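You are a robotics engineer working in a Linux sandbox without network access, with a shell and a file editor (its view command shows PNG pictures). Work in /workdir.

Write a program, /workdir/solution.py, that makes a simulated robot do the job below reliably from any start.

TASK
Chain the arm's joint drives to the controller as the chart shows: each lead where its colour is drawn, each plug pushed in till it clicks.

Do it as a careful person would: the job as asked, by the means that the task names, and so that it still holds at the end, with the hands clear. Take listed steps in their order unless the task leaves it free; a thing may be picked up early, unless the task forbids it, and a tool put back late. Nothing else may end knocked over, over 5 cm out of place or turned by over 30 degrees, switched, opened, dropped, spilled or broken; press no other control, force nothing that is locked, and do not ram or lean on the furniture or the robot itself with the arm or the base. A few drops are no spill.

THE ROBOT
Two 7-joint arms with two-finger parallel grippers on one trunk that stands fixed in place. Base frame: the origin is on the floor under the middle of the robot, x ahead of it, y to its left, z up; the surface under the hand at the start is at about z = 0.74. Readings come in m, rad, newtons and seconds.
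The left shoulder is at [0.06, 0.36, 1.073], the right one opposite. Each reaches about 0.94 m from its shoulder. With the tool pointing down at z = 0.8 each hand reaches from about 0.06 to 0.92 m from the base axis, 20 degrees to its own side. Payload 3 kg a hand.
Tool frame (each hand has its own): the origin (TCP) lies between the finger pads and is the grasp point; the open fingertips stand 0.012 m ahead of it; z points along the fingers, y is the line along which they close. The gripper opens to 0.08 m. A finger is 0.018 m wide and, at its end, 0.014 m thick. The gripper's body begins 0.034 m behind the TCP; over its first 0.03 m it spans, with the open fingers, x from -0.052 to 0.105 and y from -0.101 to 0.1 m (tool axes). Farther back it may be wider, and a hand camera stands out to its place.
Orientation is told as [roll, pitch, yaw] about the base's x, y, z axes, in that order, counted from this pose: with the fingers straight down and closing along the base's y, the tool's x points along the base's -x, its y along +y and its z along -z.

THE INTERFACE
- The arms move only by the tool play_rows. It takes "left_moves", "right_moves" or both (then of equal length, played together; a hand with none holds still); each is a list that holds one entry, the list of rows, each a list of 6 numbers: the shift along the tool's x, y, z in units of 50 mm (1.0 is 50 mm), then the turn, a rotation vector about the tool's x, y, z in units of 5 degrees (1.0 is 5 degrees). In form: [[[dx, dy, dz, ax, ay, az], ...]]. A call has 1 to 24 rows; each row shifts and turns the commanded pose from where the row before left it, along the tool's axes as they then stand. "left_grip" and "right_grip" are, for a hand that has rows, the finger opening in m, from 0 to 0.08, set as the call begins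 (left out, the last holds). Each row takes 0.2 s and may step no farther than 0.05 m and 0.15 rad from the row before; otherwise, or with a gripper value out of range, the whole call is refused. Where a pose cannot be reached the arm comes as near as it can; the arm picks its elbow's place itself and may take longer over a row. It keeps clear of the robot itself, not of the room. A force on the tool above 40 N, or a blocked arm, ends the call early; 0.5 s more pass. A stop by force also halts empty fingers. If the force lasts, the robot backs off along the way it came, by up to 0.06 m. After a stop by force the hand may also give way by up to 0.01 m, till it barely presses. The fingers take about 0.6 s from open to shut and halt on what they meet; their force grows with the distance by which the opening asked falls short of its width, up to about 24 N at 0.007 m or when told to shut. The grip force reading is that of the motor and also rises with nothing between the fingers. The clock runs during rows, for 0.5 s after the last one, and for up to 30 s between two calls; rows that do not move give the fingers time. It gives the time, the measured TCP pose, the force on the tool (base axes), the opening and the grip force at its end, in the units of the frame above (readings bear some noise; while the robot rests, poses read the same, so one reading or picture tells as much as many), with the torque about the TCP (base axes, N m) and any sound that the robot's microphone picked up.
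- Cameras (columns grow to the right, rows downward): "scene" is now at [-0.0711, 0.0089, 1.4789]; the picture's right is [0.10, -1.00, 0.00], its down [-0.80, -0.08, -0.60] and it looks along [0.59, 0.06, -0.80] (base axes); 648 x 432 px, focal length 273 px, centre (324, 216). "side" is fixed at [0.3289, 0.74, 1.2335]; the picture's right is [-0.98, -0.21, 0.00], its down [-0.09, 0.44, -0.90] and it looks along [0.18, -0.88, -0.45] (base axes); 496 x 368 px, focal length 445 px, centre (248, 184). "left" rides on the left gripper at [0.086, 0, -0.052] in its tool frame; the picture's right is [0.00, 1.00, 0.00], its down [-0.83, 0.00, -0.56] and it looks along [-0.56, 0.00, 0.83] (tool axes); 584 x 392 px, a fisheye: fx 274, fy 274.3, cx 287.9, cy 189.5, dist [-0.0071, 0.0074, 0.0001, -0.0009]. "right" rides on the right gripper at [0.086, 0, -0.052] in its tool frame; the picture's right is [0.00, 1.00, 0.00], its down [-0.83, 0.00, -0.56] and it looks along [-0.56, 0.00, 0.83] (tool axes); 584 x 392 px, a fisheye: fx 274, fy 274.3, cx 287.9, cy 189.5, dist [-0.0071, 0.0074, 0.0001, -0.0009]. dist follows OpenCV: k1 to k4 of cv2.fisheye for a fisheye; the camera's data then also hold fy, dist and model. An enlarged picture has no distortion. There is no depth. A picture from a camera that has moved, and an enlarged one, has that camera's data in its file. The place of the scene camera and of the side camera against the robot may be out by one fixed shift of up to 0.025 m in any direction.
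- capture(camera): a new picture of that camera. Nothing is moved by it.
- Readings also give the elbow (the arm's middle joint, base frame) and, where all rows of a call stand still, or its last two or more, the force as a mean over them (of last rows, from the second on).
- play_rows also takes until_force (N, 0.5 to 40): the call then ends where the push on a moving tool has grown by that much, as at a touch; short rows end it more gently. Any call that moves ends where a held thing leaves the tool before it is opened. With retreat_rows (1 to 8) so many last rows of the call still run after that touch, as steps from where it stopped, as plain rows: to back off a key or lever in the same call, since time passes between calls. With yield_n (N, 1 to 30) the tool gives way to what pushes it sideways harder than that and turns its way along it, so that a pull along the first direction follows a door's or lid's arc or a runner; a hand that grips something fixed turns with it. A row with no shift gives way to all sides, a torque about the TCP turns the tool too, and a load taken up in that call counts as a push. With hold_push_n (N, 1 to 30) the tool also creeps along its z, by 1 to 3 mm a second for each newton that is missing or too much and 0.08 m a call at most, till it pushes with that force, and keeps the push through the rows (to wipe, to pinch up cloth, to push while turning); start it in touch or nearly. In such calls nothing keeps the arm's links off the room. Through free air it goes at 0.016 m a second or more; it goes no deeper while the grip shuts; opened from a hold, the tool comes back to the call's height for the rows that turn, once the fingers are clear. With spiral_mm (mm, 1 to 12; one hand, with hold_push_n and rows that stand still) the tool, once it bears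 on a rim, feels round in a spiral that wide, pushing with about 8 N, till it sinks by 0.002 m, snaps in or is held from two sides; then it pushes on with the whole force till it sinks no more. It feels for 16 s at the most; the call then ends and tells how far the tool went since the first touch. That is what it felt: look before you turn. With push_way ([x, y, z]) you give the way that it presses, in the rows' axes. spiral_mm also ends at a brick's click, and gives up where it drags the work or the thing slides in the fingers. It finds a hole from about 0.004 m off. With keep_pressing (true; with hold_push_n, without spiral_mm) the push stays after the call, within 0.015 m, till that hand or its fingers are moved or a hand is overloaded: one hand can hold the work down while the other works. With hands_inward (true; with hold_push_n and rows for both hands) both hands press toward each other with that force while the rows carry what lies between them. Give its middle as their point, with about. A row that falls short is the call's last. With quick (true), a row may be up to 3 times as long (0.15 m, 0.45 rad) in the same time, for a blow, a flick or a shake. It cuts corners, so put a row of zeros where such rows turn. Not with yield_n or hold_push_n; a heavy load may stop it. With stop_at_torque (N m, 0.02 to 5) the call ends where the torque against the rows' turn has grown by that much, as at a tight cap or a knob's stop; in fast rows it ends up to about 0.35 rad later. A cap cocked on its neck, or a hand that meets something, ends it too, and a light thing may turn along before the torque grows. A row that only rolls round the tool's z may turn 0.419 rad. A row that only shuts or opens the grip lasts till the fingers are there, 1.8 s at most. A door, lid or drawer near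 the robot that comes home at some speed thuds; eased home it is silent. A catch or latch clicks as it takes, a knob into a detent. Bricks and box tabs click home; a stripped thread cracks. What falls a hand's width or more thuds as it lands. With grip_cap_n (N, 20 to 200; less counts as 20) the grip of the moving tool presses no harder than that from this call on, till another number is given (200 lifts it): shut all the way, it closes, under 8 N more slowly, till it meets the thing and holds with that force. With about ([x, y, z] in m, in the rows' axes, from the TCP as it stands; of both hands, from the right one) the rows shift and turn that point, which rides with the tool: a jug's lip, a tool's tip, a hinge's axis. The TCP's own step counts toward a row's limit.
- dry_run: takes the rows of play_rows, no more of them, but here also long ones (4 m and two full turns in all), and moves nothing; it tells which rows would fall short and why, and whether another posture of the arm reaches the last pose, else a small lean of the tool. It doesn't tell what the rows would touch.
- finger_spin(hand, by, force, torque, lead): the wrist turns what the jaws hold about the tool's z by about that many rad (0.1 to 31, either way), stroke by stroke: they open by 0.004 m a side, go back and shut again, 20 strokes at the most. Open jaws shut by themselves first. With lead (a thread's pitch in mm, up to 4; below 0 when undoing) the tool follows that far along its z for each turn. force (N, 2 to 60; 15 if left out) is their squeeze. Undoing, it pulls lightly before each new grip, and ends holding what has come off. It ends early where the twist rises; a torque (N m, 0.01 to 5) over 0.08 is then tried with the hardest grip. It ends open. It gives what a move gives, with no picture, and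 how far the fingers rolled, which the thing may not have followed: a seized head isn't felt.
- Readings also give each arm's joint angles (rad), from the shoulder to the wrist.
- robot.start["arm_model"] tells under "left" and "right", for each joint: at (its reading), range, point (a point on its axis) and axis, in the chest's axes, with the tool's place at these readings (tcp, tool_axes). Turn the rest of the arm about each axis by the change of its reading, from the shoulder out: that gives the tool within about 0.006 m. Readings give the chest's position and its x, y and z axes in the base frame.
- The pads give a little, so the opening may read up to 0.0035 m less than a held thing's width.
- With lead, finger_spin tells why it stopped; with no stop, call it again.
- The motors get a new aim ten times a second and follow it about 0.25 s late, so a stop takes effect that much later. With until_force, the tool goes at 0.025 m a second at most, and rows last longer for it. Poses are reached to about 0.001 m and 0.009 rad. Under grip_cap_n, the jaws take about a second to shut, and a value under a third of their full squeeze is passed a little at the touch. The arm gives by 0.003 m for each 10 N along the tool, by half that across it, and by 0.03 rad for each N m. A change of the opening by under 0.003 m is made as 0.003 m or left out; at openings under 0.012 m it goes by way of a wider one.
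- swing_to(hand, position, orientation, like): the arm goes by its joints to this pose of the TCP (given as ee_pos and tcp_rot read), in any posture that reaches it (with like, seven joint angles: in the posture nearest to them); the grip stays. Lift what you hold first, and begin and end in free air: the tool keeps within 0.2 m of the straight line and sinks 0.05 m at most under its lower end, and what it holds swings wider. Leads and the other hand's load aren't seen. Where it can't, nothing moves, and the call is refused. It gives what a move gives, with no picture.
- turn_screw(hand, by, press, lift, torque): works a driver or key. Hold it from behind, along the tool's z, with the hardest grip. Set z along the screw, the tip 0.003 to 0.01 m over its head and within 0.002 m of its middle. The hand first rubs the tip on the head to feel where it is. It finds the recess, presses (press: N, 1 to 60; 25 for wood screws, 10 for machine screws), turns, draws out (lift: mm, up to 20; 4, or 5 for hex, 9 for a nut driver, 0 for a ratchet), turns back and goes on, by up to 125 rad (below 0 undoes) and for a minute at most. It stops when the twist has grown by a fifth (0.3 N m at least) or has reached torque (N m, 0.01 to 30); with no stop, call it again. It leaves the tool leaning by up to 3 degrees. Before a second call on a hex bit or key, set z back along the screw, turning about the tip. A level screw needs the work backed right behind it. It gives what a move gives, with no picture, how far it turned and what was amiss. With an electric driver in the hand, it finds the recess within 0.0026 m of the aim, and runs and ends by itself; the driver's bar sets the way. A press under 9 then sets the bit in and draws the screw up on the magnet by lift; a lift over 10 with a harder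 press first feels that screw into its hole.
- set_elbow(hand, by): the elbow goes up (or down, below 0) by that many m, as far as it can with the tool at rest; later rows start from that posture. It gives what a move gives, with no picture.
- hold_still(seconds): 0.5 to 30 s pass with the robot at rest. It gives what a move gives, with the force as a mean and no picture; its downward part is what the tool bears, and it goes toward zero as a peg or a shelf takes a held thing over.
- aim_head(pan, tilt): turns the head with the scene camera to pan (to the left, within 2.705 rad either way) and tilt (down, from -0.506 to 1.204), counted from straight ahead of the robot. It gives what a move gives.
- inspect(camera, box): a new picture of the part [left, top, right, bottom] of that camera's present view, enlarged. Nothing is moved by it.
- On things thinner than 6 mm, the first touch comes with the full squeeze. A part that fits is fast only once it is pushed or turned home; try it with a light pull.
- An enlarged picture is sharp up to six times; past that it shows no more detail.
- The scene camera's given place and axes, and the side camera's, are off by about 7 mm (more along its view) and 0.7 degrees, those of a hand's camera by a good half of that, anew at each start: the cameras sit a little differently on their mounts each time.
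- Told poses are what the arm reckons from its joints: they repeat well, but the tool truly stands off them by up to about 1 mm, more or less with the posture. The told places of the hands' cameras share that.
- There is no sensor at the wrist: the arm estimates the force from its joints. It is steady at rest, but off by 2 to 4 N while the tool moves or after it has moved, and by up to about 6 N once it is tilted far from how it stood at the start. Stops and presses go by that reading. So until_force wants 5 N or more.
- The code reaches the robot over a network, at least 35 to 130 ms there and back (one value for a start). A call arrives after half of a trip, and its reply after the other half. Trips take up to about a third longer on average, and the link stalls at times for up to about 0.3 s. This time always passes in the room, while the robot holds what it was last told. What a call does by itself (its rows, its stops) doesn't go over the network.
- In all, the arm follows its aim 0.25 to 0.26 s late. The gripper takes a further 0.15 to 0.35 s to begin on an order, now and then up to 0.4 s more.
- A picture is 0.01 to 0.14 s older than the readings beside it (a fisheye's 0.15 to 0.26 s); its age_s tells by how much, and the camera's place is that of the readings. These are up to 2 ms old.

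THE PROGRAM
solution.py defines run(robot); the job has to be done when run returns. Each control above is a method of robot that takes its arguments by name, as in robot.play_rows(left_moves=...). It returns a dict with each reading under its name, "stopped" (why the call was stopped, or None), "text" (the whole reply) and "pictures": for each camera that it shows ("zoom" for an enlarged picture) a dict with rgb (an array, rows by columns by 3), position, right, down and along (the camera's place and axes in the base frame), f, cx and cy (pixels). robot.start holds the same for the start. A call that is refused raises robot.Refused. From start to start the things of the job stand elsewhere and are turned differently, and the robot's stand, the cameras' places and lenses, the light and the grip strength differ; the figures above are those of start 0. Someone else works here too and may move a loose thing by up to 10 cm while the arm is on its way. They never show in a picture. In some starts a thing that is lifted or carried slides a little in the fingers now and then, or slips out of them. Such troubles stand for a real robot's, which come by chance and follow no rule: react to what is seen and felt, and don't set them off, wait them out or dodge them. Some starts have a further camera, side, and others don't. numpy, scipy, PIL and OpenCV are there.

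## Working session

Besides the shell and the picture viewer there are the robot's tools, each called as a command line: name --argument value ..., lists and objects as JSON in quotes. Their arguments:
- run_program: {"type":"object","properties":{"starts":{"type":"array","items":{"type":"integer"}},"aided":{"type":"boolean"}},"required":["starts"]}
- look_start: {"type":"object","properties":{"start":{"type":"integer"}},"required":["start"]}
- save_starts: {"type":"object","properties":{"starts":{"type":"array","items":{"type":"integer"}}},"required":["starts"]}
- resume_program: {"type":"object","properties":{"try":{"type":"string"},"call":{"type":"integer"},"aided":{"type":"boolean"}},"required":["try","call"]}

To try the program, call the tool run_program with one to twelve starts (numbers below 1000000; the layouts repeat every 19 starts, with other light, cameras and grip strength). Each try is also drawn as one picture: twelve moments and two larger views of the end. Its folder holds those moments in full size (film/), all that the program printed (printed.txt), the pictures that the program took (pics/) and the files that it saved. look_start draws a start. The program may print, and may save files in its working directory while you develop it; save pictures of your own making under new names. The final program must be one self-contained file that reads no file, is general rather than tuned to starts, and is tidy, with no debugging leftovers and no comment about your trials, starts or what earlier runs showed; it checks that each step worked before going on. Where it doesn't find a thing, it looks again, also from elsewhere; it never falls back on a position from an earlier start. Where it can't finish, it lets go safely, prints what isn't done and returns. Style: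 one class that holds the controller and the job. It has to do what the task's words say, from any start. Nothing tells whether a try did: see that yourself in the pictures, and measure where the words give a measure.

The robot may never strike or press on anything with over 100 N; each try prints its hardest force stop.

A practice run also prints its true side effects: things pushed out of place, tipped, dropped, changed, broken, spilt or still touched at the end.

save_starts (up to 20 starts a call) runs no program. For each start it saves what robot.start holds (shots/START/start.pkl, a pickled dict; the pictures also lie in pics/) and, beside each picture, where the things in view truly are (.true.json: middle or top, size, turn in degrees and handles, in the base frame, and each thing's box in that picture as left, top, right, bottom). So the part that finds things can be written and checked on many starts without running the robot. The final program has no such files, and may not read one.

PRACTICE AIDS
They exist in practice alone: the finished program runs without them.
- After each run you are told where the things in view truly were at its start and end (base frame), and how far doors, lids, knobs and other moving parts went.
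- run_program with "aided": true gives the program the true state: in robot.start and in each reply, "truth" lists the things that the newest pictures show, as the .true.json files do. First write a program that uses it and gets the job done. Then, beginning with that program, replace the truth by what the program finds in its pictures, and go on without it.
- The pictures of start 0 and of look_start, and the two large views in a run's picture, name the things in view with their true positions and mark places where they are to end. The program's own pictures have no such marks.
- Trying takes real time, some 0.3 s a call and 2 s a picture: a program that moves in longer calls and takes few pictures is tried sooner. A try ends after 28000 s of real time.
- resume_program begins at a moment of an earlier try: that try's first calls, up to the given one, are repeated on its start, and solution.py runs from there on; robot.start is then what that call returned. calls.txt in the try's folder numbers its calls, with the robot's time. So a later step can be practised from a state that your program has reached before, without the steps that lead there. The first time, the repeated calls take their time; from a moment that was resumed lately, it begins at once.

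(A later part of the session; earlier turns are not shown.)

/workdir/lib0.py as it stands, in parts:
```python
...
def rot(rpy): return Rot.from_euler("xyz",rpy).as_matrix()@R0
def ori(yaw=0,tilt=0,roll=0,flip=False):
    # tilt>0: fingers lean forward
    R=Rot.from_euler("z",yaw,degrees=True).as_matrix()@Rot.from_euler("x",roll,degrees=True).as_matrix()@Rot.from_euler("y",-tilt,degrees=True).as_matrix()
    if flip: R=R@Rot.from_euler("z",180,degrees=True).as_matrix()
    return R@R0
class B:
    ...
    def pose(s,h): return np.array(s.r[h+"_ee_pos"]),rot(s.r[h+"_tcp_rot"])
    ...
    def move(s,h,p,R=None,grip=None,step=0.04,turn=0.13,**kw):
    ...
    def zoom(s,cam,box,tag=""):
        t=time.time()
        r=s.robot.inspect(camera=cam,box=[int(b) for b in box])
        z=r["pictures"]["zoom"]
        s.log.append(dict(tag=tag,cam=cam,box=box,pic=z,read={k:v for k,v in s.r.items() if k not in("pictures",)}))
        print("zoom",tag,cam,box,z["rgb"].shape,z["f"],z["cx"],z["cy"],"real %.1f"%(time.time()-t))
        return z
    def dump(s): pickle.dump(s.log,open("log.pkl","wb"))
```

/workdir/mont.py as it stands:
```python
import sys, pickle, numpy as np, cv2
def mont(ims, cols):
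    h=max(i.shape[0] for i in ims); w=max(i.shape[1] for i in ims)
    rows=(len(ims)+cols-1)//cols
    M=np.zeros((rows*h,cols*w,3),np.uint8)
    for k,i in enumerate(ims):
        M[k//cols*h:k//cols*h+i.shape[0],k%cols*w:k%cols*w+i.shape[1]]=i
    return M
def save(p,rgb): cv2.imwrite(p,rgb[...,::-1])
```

View /workdir/view/m1.png

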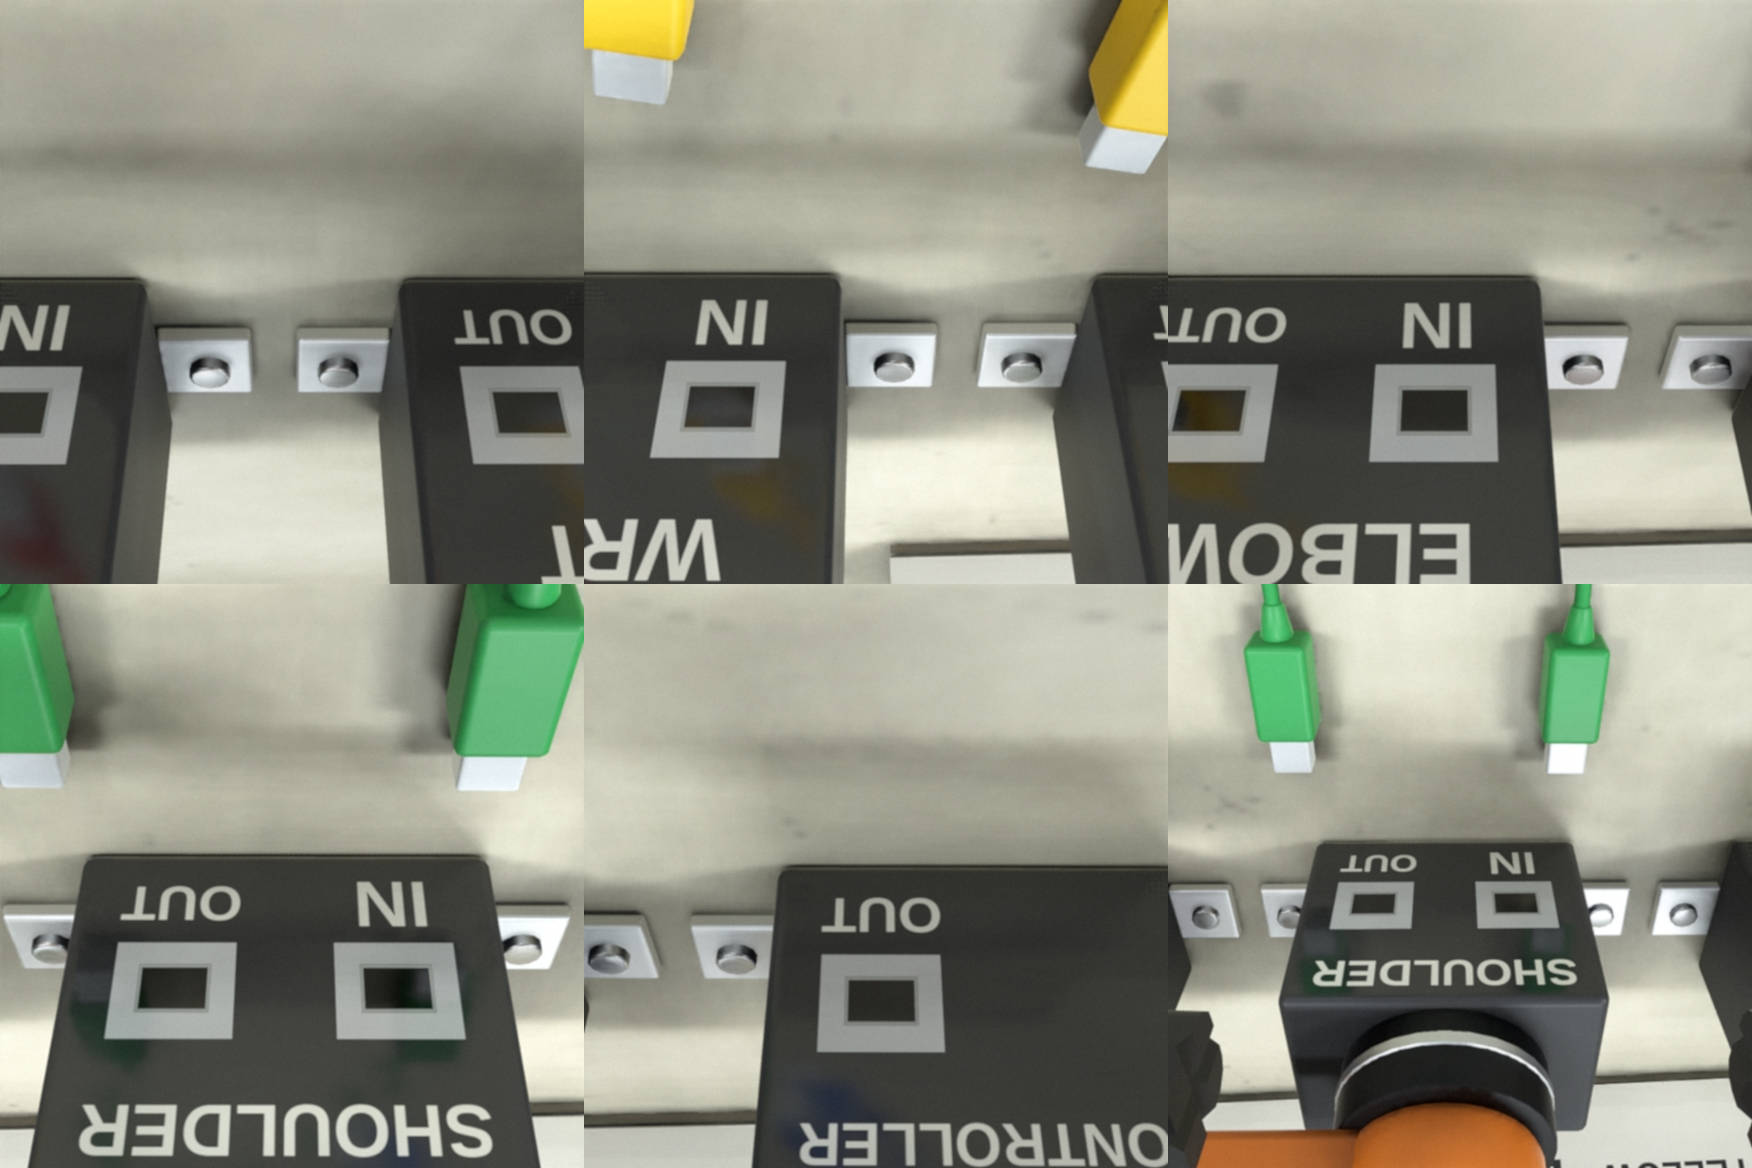

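View /workdir/view/m2.png

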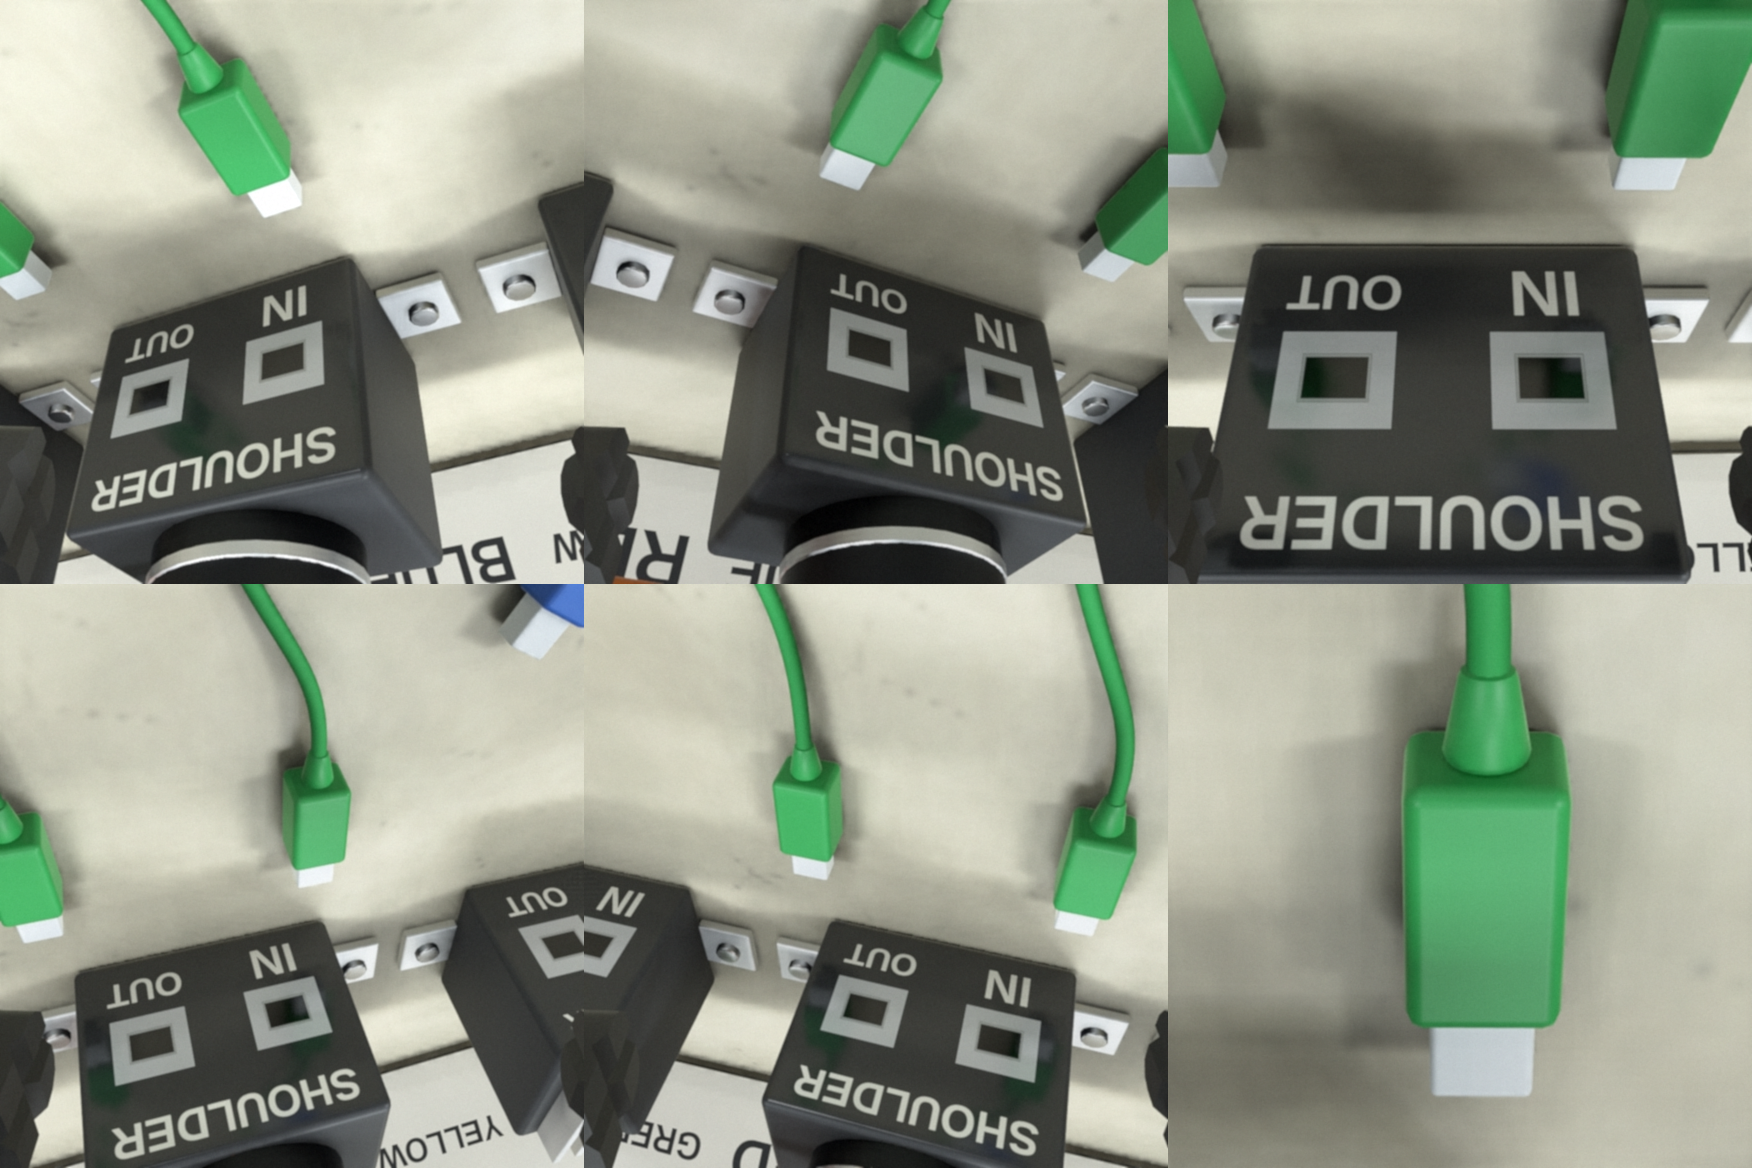

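View /workdir/view/m3.png

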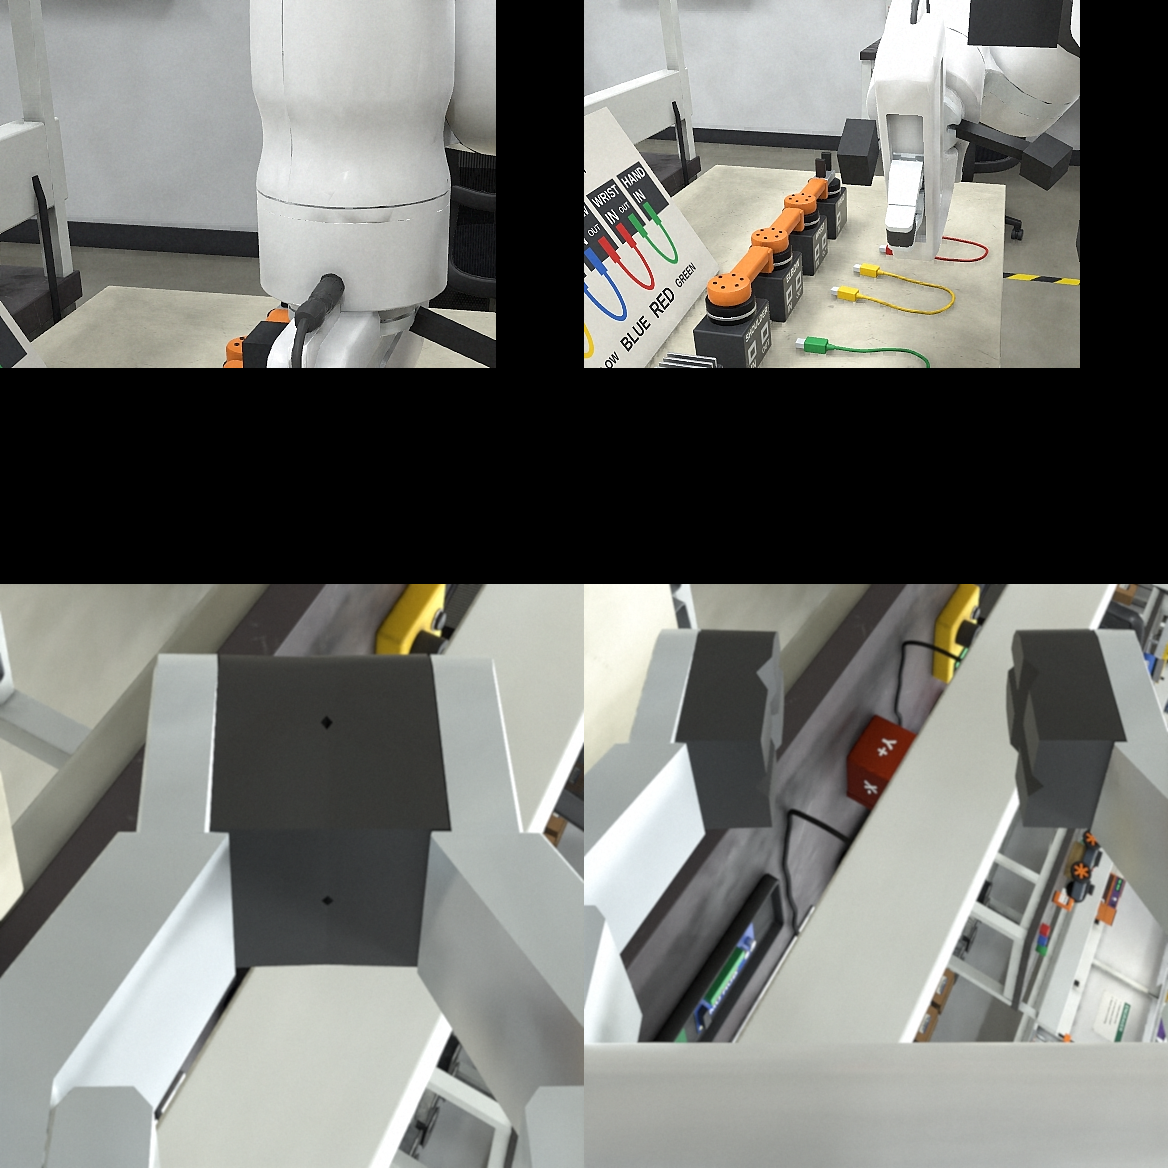

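```bash
cd /workdir && cat > ba0.py <<'E'
from mont import *
from lib0 import *
from scipy.optimize import least_squares
from scipy.ndimage import map_coordinates
def refine_quad(g,q,w=4):
    lines=[]
    for i in range(4):
        a,b=q[i],q[(i+1)%4]; d=(b-a)/np.linalg.norm(b-a); n=np.array([-d[1],d[0]])
        ts=np.linspace(.15,.85,15); o=np.arange(-w,w+.01,.25)
        P=a+ts[:,None]*(b-a); S=P[:,None]+o[None,:,None]*n
        v=map_coordinates(g,[S[...,1],S[...,0]],order=1)
        dv=np.abs(np.diff(v,axis=1))**2; oc=(o[1:]+o[:-1])/2
        off=(dv*oc).sum(1)/dv.sum(1)
        c=np.polyfit(ts,off,1)
        lines.append((a+n*c[1],b+n*(c[0]+c[1])))
    out=[]
    for i in range(4):
        l1=np.cross(*[np.r_[p,1] for p in lines[i-1]]); l2=np.cross(*[np.r_[p,1] for p in lines[i]])
        x=np.cross(l1,l2); out.append(x[:2]/x[2])
    return np.array(out)
def frames(rgb):
    g=cv2.GaussianBlur(rgb.astype(np.float32).mean(2),(0,0),.8)
    m=(g>105).astype(np.uint8)
    cs,h=cv2.findContours(m,cv2.RETR_CCOMP,cv2.CHAIN_APPROX_NONE)
    out=[]
    for i,c in enumerate(cs):
        if h[0,i,3]>=0 or h[0,i,2]<0: continue
        A=cv2.contourArea(c)
        if A<600 or A>40000: continue
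        q=cv2.approxPolyDP(c,.03*cv2.arcLength(c,True),True)
        if len(q)!=4 or cv2.contourArea(q)<.9*A: continue
        k=cs[h[0,i,2]]; 
        if not .12<cv2.contourArea(k)/A<.4: continue
        qi=cv2.approxPolyDP(k,.04*cv2.arcLength(k,True),True)
        if len(qi)!=4 or q.min()<2 or q.max()>581: continue
        out.append((refine_quad(g,q[:,0].astype(float)),refine_quad(g,qi[:,0].astype(float),3)))
    return out
def axes(p): return np.array([p['right'],p['down'],p['along']]).T
def ray(p,uv):
    uv=np.asarray(uv,float)
    return np.stack([(uv[...,0]-p['cx'])/p['f'],(uv[...,1]-p['cy'])/p['f'],np.ones(uv.shape[:-1])],-1)@axes(p).T
if __name__=="__main__":
    L=pickle.load(open('runs/004_start0/log.pkl','rb'))+pickle.load(open('runs/003_start0/log.pkl','rb'))
    obs=[]
    for n,l in enumerate(L):
        if l['cam']!='right' or l['tag']!='a': continue
        p=l['pic']
        for q,qi in frames(p['rgb']):
            r=ray(p,q); X=p['position']+r*((0.635-p['position'][0])/r[:,:1])
            ri=ray(p,qi); Xi=p['position']+ri*((0.635-p['position'][0])/ri[:,:1])
            print(n,X.mean(0).round(4),np.ptp(X,axis=0).round(4),np.ptp(Xi,axis=0).round(4))
            def order(X):
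                c=X.mean(0); return [int(np.argmax((X[:,1]-c[1])*a+(X[:,2]-c[2])*b)) for a,b in((-1,-1),(1,-1),(1,1),(-1,1))]
            obs.append((n,X.mean(0)[1],q[order(X)],qi[order(Xi)]))
    ys=[]
    ids=[]
    for o in obs:
        k=[i for i,y in enumerate(ys) if abs(y-o[1])<.015]
        if not k: ys.append(o[1]); k=[len(ys)-1]
        ids.append(k[0])
    ns=sorted(set(o[0] for o in obs))
    S=np.array([(-1,-1),(1,-1),(1,1),(-1,1)])
    def res(x,show=False):
        dr,dt=x[:3],x[3:6]; x0,yaw,z,w,h,wi,hi,dzi=x[6:14]; Y=x[14:14+len(ys)]; E=x[14+len(ys):].reshape(-1,6)
        r=[]
        for o,i in zip(obs,ids):
            p=L[o[0]]['pic']; e=E[ns.index(o[0])]
            A=axes(p)@Rot.from_rotvec(dr+e[:3]).as_matrix(); C=p['position']+axes(p)@dt+e[3:]
            for q,W,H,dz in((o[2],w,h,0),(o[3],wi,hi,dzi)):
                y=Y[i]+S[:,0]*W/2
                X=np.c_[x0-np.sin(yaw)*y,np.cos(yaw)*y,z+dz+S[:,1]*H/2]
                c=(X-C)@A
                r.append((c[:,:2]/c[:,2:]*p['f']+[p['cx']-.5,p['cy']-.5]-q).ravel()/.3)
        r.append((E/[.001,.001,.001,.0005,.0005,.0005]).ravel())
        r.append(dr/.007); r.append(dt/.004)
        return np.concatenate(r)
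    x=np.r_[np.zeros(6),.635,0,.77,.022,.02,.012,.009,0,ys,np.zeros(6*len(ns))]
    s=least_squares(res,x,loss='soft_l1',x_scale=.001)
    np.set_printoptions(suppress=True,precision=2,linewidth=150)
    print('rms',np.sqrt(np.mean(s.fun**2)))
    cov=np.linalg.inv(s.jac.T@s.jac)
    print(s.x[:14]*1000); print(np.sqrt(np.diag(cov))[:14]*1000); Y=np.sort(s.x[14:14+len(ys)]); print(Y*1000,np.diff(Y)*1000); print(s.x[14+len(ys):].reshape(-1,6)*1000)
E
python3 ba0.py
```

```text
1 [ 0.635  -0.1541  0.7579] [0.     0.0272 0.0238] [0.     0.0146 0.01  ]
2 [ 0.635  -0.0071  0.7575] [0.     0.0274 0.0239] [0.     0.0146 0.01  ]
3 [0.635  0.1417 0.7574] [0.     0.0273 0.0239] [0.     0.0145 0.01  ]
3 [0.635  0.0924 0.7574] [0.     0.0272 0.0239] [0.     0.0146 0.01  ]
4 [0.635  0.2398 0.759 ] [0.     0.027  0.0237] [0.     0.0145 0.01  ]
5 [0.635  0.1409 0.7405] [0.     0.0284 0.0251] [0.     0.0151 0.0106]
5 [0.635  0.09   0.7408] [0.     0.0282 0.0252] [0.     0.0152 0.0108]
6 [0.635  0.0769 0.7519] [0.     0.0277 0.0243] [0.     0.0148 0.0102]
6 [0.635  0.1268 0.7519] [0.     0.0278 0.0242] [0.     0.0149 0.0103]
7 [0.635  0.157  0.7492] [0.     0.0284 0.0247] [0.     0.0152 0.0106]
7 [0.635  0.1062 0.7493] [0.     0.0281 0.0247] [0.     0.0151 0.0106]
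8 [0.635  0.1407 0.7616] [0.     0.0277 0.0242] [0.     0.0148 0.0102]
8 [0.635  0.0907 0.7616] [0.     0.0275 0.0242] [0.     0.0148 0.0102]
9 [0.635  0.0944 0.7567] [0.     0.0268 0.0237] [0.     0.0143 0.01  ]
9 [0.635  0.1429 0.7567] [0.     0.0269 0.0237] [0.     0.0143 0.0099]
10 [0.635  0.1374 0.7552] [0.     0.027  0.0235] [0.     0.0144 0.01  ]
10 [0.635  0.089  0.7553] [0.     0.0268 0.0236] [0.     0.0145 0.01  ]
rms 0.7855347983951173
[ -3.22   2.71  -1.74  -3.68   1.55  -9.03 610.18   3.89 775.91  24.36  21.29  12.99   8.94  -0.21]
[2.32 2.35 1.79 1.25 2.09 2.28 1.18 2.5  1.99 0.25 0.22 0.13 0.1  0.02]
[-153.62   -9.53   91.41   91.43  135.47  135.5   236.77] [144.09 100.94   0.02  44.04   0.03 101.27]
[[ 0.17 -0.03 -0.15 -0.13 -0.   -0.  ]
 [ 0.02  0.04 -0.04  0.1   0.    0.07]
 [ 0.34 -0.54 -0.8  -0.35 -0.71  0.05]
 [ 0.46 -0.09 -0.3  -1.96 -0.   -0.6 ]
 [-0.91  0.62  1.34  0.91  0.46  0.49]
 [-0.2  -0.05  0.31  0.33 -0.41  0.11]
 [-0.2  -0.09 -0.26  0.59  0.12 -0.08]
 [ 0.54  0.04 -0.17 -0.81  0.44 -0.68]
 [-0.29  0.18 -0.54  0.14  0.32  0.11]
 [-0.12  0.01  1.74  0.   -0.42  0.19]]
```

```bash
cd /workdir && cat lib0.py > solution.py; cat >> solution.py <<'E'
def run(robot):
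    b=B(robot)
    p=robot.start["pictures"]["side"]
    C=p["position"]; A=np.array([p['right'],p['down'],p['along']]).T
    def view(tag):
        robot.hold_still(seconds=0.5)
        P,R=b.pose("left")
        c=(P-0.06*R[:,2]-C)@A; u=c[:2]/c[2]*p["f"]+[p["cx"],p["cy"]]
        b.zoom("side",[max(0,u[0]-120),max(0,u[1]-90),min(496,u[0]+120),min(368,u[1]+90)],tag)
    P=np.array([0.42,0.28,0.95])
    d=P+[0,0,.05]-C
    yaw=np.degrees(np.arctan2(d[0],-d[1])); roll=np.degrees(np.arctan2(-d[2],np.hypot(d[0],d[1])))
    print(yaw,roll)
    b.move("left",P,ori(yaw,0,roll),grip=0.017); view("s")
    b.move("left",P,ori(yaw+25,0,roll)); view("s")
    b.move("left",P,ori(yaw+90,-roll,0)); view("s")
    b.move("left",P,ori(yaw,0,roll+40)); view("s")
    b.dump()
E
```

```text
(no output)
```

run_program --starts '[0]'

```text
start 0: the program ran to its end; ended at 14 s after 12 calls; force stops 0; side effects: none; picture: runs/005_start0/film.png
truly, at the start (base frame, m): network lead middle [0.438, -0.098, 0.743]; network plug middle [0.541, -0.075, 0.747], turned -101.0 degrees; network plug middle [0.524, -0.158, 0.747], turned -101.0 degrees; network lead middle [0.373, 0.232, 0.743]; network plug middle [0.478, 0.22, 0.747], turned -120.0 degrees; network plug middle [0.436, 0.147, 0.747], turned -120.0 degrees; network lead middle [0.397, -0.277, 0.743]; network plug middle [0.497, -0.242, 0.747], turned -95.0 degrees; network plug middle [0.49, -0.326, 0.747], turned -95.0 degrees; network lead middle [0.457, 0.094, 0.743]; network plug middle [0.551, 0.153, 0.747], turned -91.0 degrees; network plug middle [0.55, 0.069, 0.747], turned -90.0 degrees; wiring chart middle [0.848, 0.098, 0.873], turned -86.0 degrees
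truly, at the end (base frame, m): network lead middle [0.438, -0.098, 0.743]; network plug middle [0.541, -0.075, 0.747], turned -101.0 degrees; network plug middle [0.524, -0.158, 0.747], turned -101.0 degrees; network lead middle [0.373, 0.232, 0.743]; network plug middle [0.478, 0.22, 0.747], turned -120.0 degrees; network plug middle [0.436, 0.147, 0.747], turned -120.0 degrees; network lead middle [0.397, -0.277, 0.743]; network plug middle [0.497, -0.242, 0.747], turned -95.0 degrees; network plug middle [0.49, -0.326, 0.747], turned -95.0 degrees; network lead middle [0.457, 0.094, 0.743]; network plug middle [0.551, 0.153, 0.747], turned -91.0 degrees; network plug middle [0.55, 0.069, 0.747], turned -90.0 degrees
11.202103147178853 26.470446529668603
move left [0.42 0.28 0.95] err [-0.2  0.   0.2] [ 0.17 -0.26 -0.32] F [0.9, 1.0, 1.1] w 0.0171 t 1.8 real 0.8
zoom s side [np.float64(133.00204301102121), np.float64(81.34243374764753), np.float64(373.0020430110212), np.float64(261.34243374764753)] (368, 496, 3) 908.9 237.8 210.6 real 0.6
move left [0.42 0.28 0.95] err [-0.1  0.3  0. ] [-0.05  0.46  0.29] F [0.7, 1.8, 0.5] w 0.0171 t 4.3 real 0.6
zoom s side [np.float64(122.83355399917056), np.float64(82.48461304419476), np.float64(362.8335539991706), np.float64(262.48461304419476)] (368, 496, 3) 908.9 260.3 208.5 real 0.6
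move left [0.42 0.28 0.95] err [-0.4  0.4 -0.1] [-0.06 -0.27 -0.  ] F [0.6, -2.0, -0.8] w 0.0171 t 8.2 real 1.2
zoom s side [np.float64(132.89458230480653), np.float64(101.91502033949806), np.float64(372.89458230480653), np.float64(281.915020339498)] (368, 496, 3) 908.9 239.8 169.7 real 0.5
move left [0.42 0.28 0.95] err [-0.1 -0.5  0. ] [ 0.14 -0.15  0.2 ] F [1.4, 2.7, -0.6] w 0.0171 t 13.3 real 1.7
zoom s side [np.float64(132.50289541290874), np.float64(92.85925026880585), np.float64(372.50289541290874), np.float64(272.85925026880585)] (368, 496, 3) 908.9 239.8 188.1 real 0.4
```

```bash
cd /workdir && python3 - <<'E'
from mont import *
from ba0 import *
L=pickle.load(open('runs/005_start0/log.pkl','rb'))
I=[]
for n,l in enumerate(L):
    p=l['pic']; im=cv2.resize(p['rgb'],None,fx=2,fy=2,interpolation=cv2.INTER_CUBIC)
    P=np.array(l['read']['left_ee_pos']); R=rot(l['read']['left_tcp_rot'])
    def pr(t):
        c=(P+R@np.array(t)-p['position'])@axes(p); return tuple(int(v) for v in 2*(c[:2]/c[2]*p['f']+[p['cx'],p['cy']]))
    if n<2:
        for x in np.arange(-.06,.121,.02): cv2.line(im,pr([x,0,-.14]),pr([x,0,.02]),(255,0,0) if abs(x)<1e-6 else (0,200,255),1)
        for z in np.arange(-.14,.021,.02): cv2.line(im,pr([-.06,0,z]),pr([.12,0,z]),(255,0,0) if abs(z)<1e-6 else (0,200,255),1)
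    if n==2:
        for x in np.arange(-.1,.101,.02): cv2.line(im,pr([-.04,x,-.14]),pr([-.04,x,.02]),(255,0,0) if abs(x)<1e-6 else (0,200,255),1)
        for z in np.arange(-.14,.021,.02): cv2.line(im,pr([-.04,-.1,z]),pr([-.04,.1,z]),(255,0,0) if abs(z)<1e-6 else (0,200,255),1)
    I.append(im)
save('view/m1.png',mont(I,2))
E
```

```text
(no output)
```

View /workdir/view/m1.png

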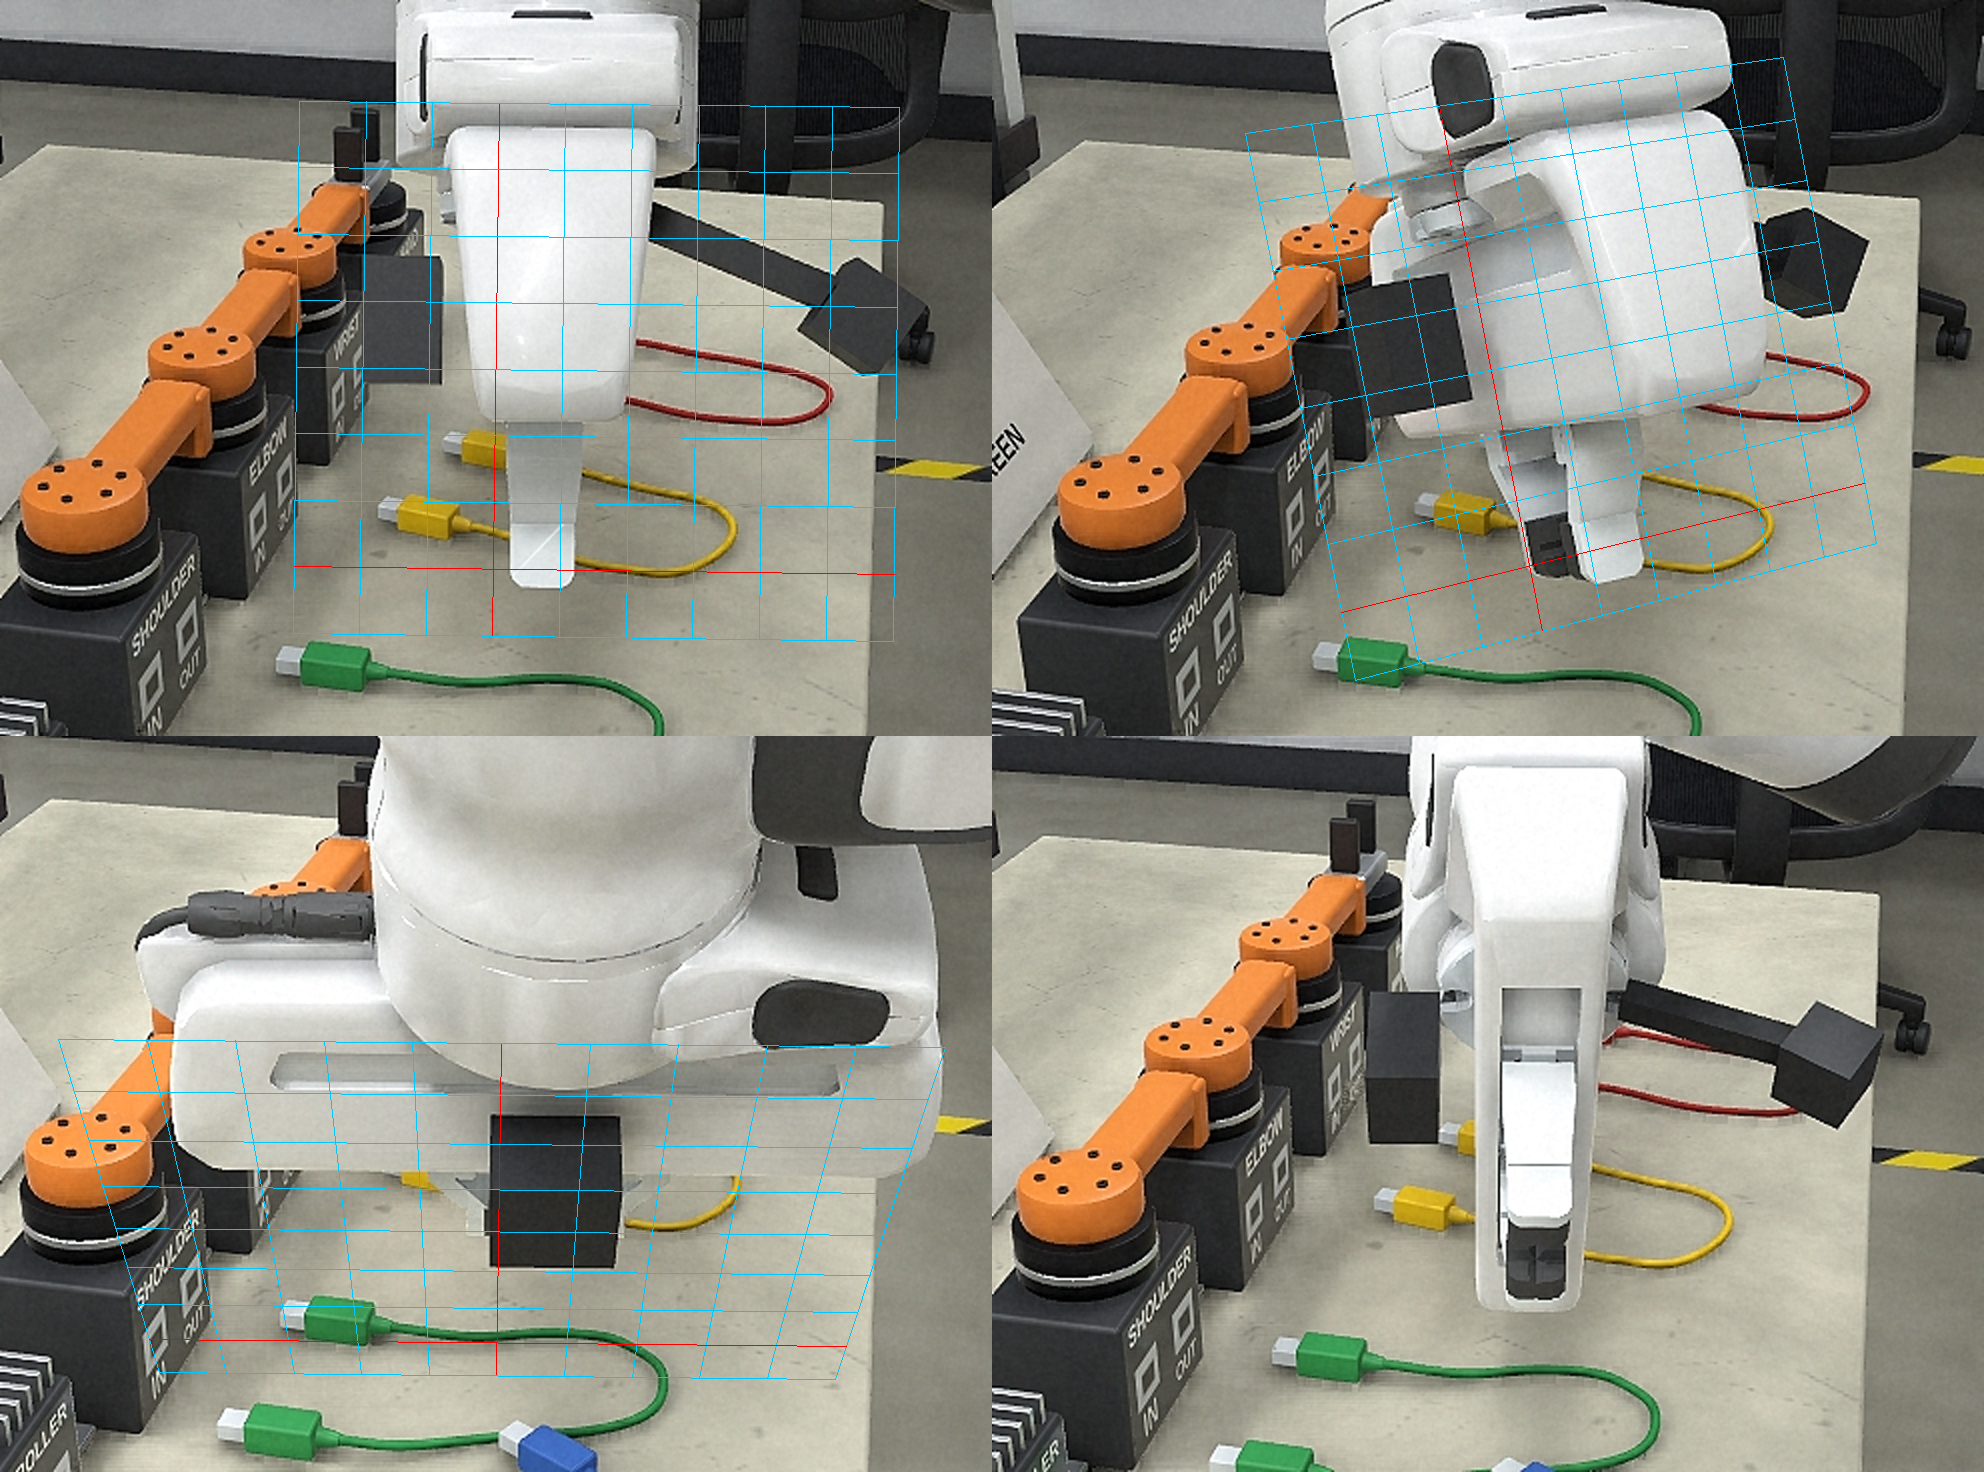

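```bash
cd /workdir && cat > ov.py <<'E'
from mont import *
from ba0 import *
L=pickle.load(open('runs/004_start0/log.pkl','rb'))+pickle.load(open('runs/003_start0/log.pkl','rb'))
L=[l for l in L if l['cam']=='right']
dr=np.array([-3.22,2.71,-1.74])/1e3; dt=np.array([-3.68,1.55,-9.03])/1e3
def cam(p): return axes(p)@Rot.from_rotvec(dr).as_matrix(), p['position']+axes(p)@dt
I=[]
for n in (5,6,7,14,15,16):
    p=L[n]['pic']; A,C=cam(p); im=cv2.resize(p['rgb'],None,fx=1.5,fy=1.5,interpolation=cv2.INTER_CUBIC)
    def pl(X,col=(0,255,255)):
        X=np.array(X,float); X[:,0]-=0.0039*X[:,1]
        c=(X-C)@A
        if c[:,2].min()<.01: return
        cv2.polylines(im,[(1.5*(c[:,:2]/c[:,2:]*p['f']+[p['cx'],p['cy']])).astype(np.int32)],True,col,1,cv2.LINE_AA)
    for y in (.1135+.145,.1135,.1135-.145,.1135-.29,.1135-.435):
        x0=.6102;D=.07;W=.045;H=.814
        pl([[x0,y-W,.74],[x0,y+W,.74],[x0,y+W,H],[x0,y-W,H]]);pl([[x0,y-W,H],[x0,y+W,H],[x0+D,y+W,H],[x0+D,y-W,H]])
        t=np.linspace(0,6.283,40)
        for r,z in ((.03,.814),(.03,.836),(.026,.858)):
            pl(np.c_[x0+D/2+r*np.cos(t),y+r*np.sin(t),z+0*t],(255,0,255))
    I.append(im)
save('view/m1.png',mont(I[:2]+I[3:5],2))
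E
python3 ov.py
```

```text
(no output)
```

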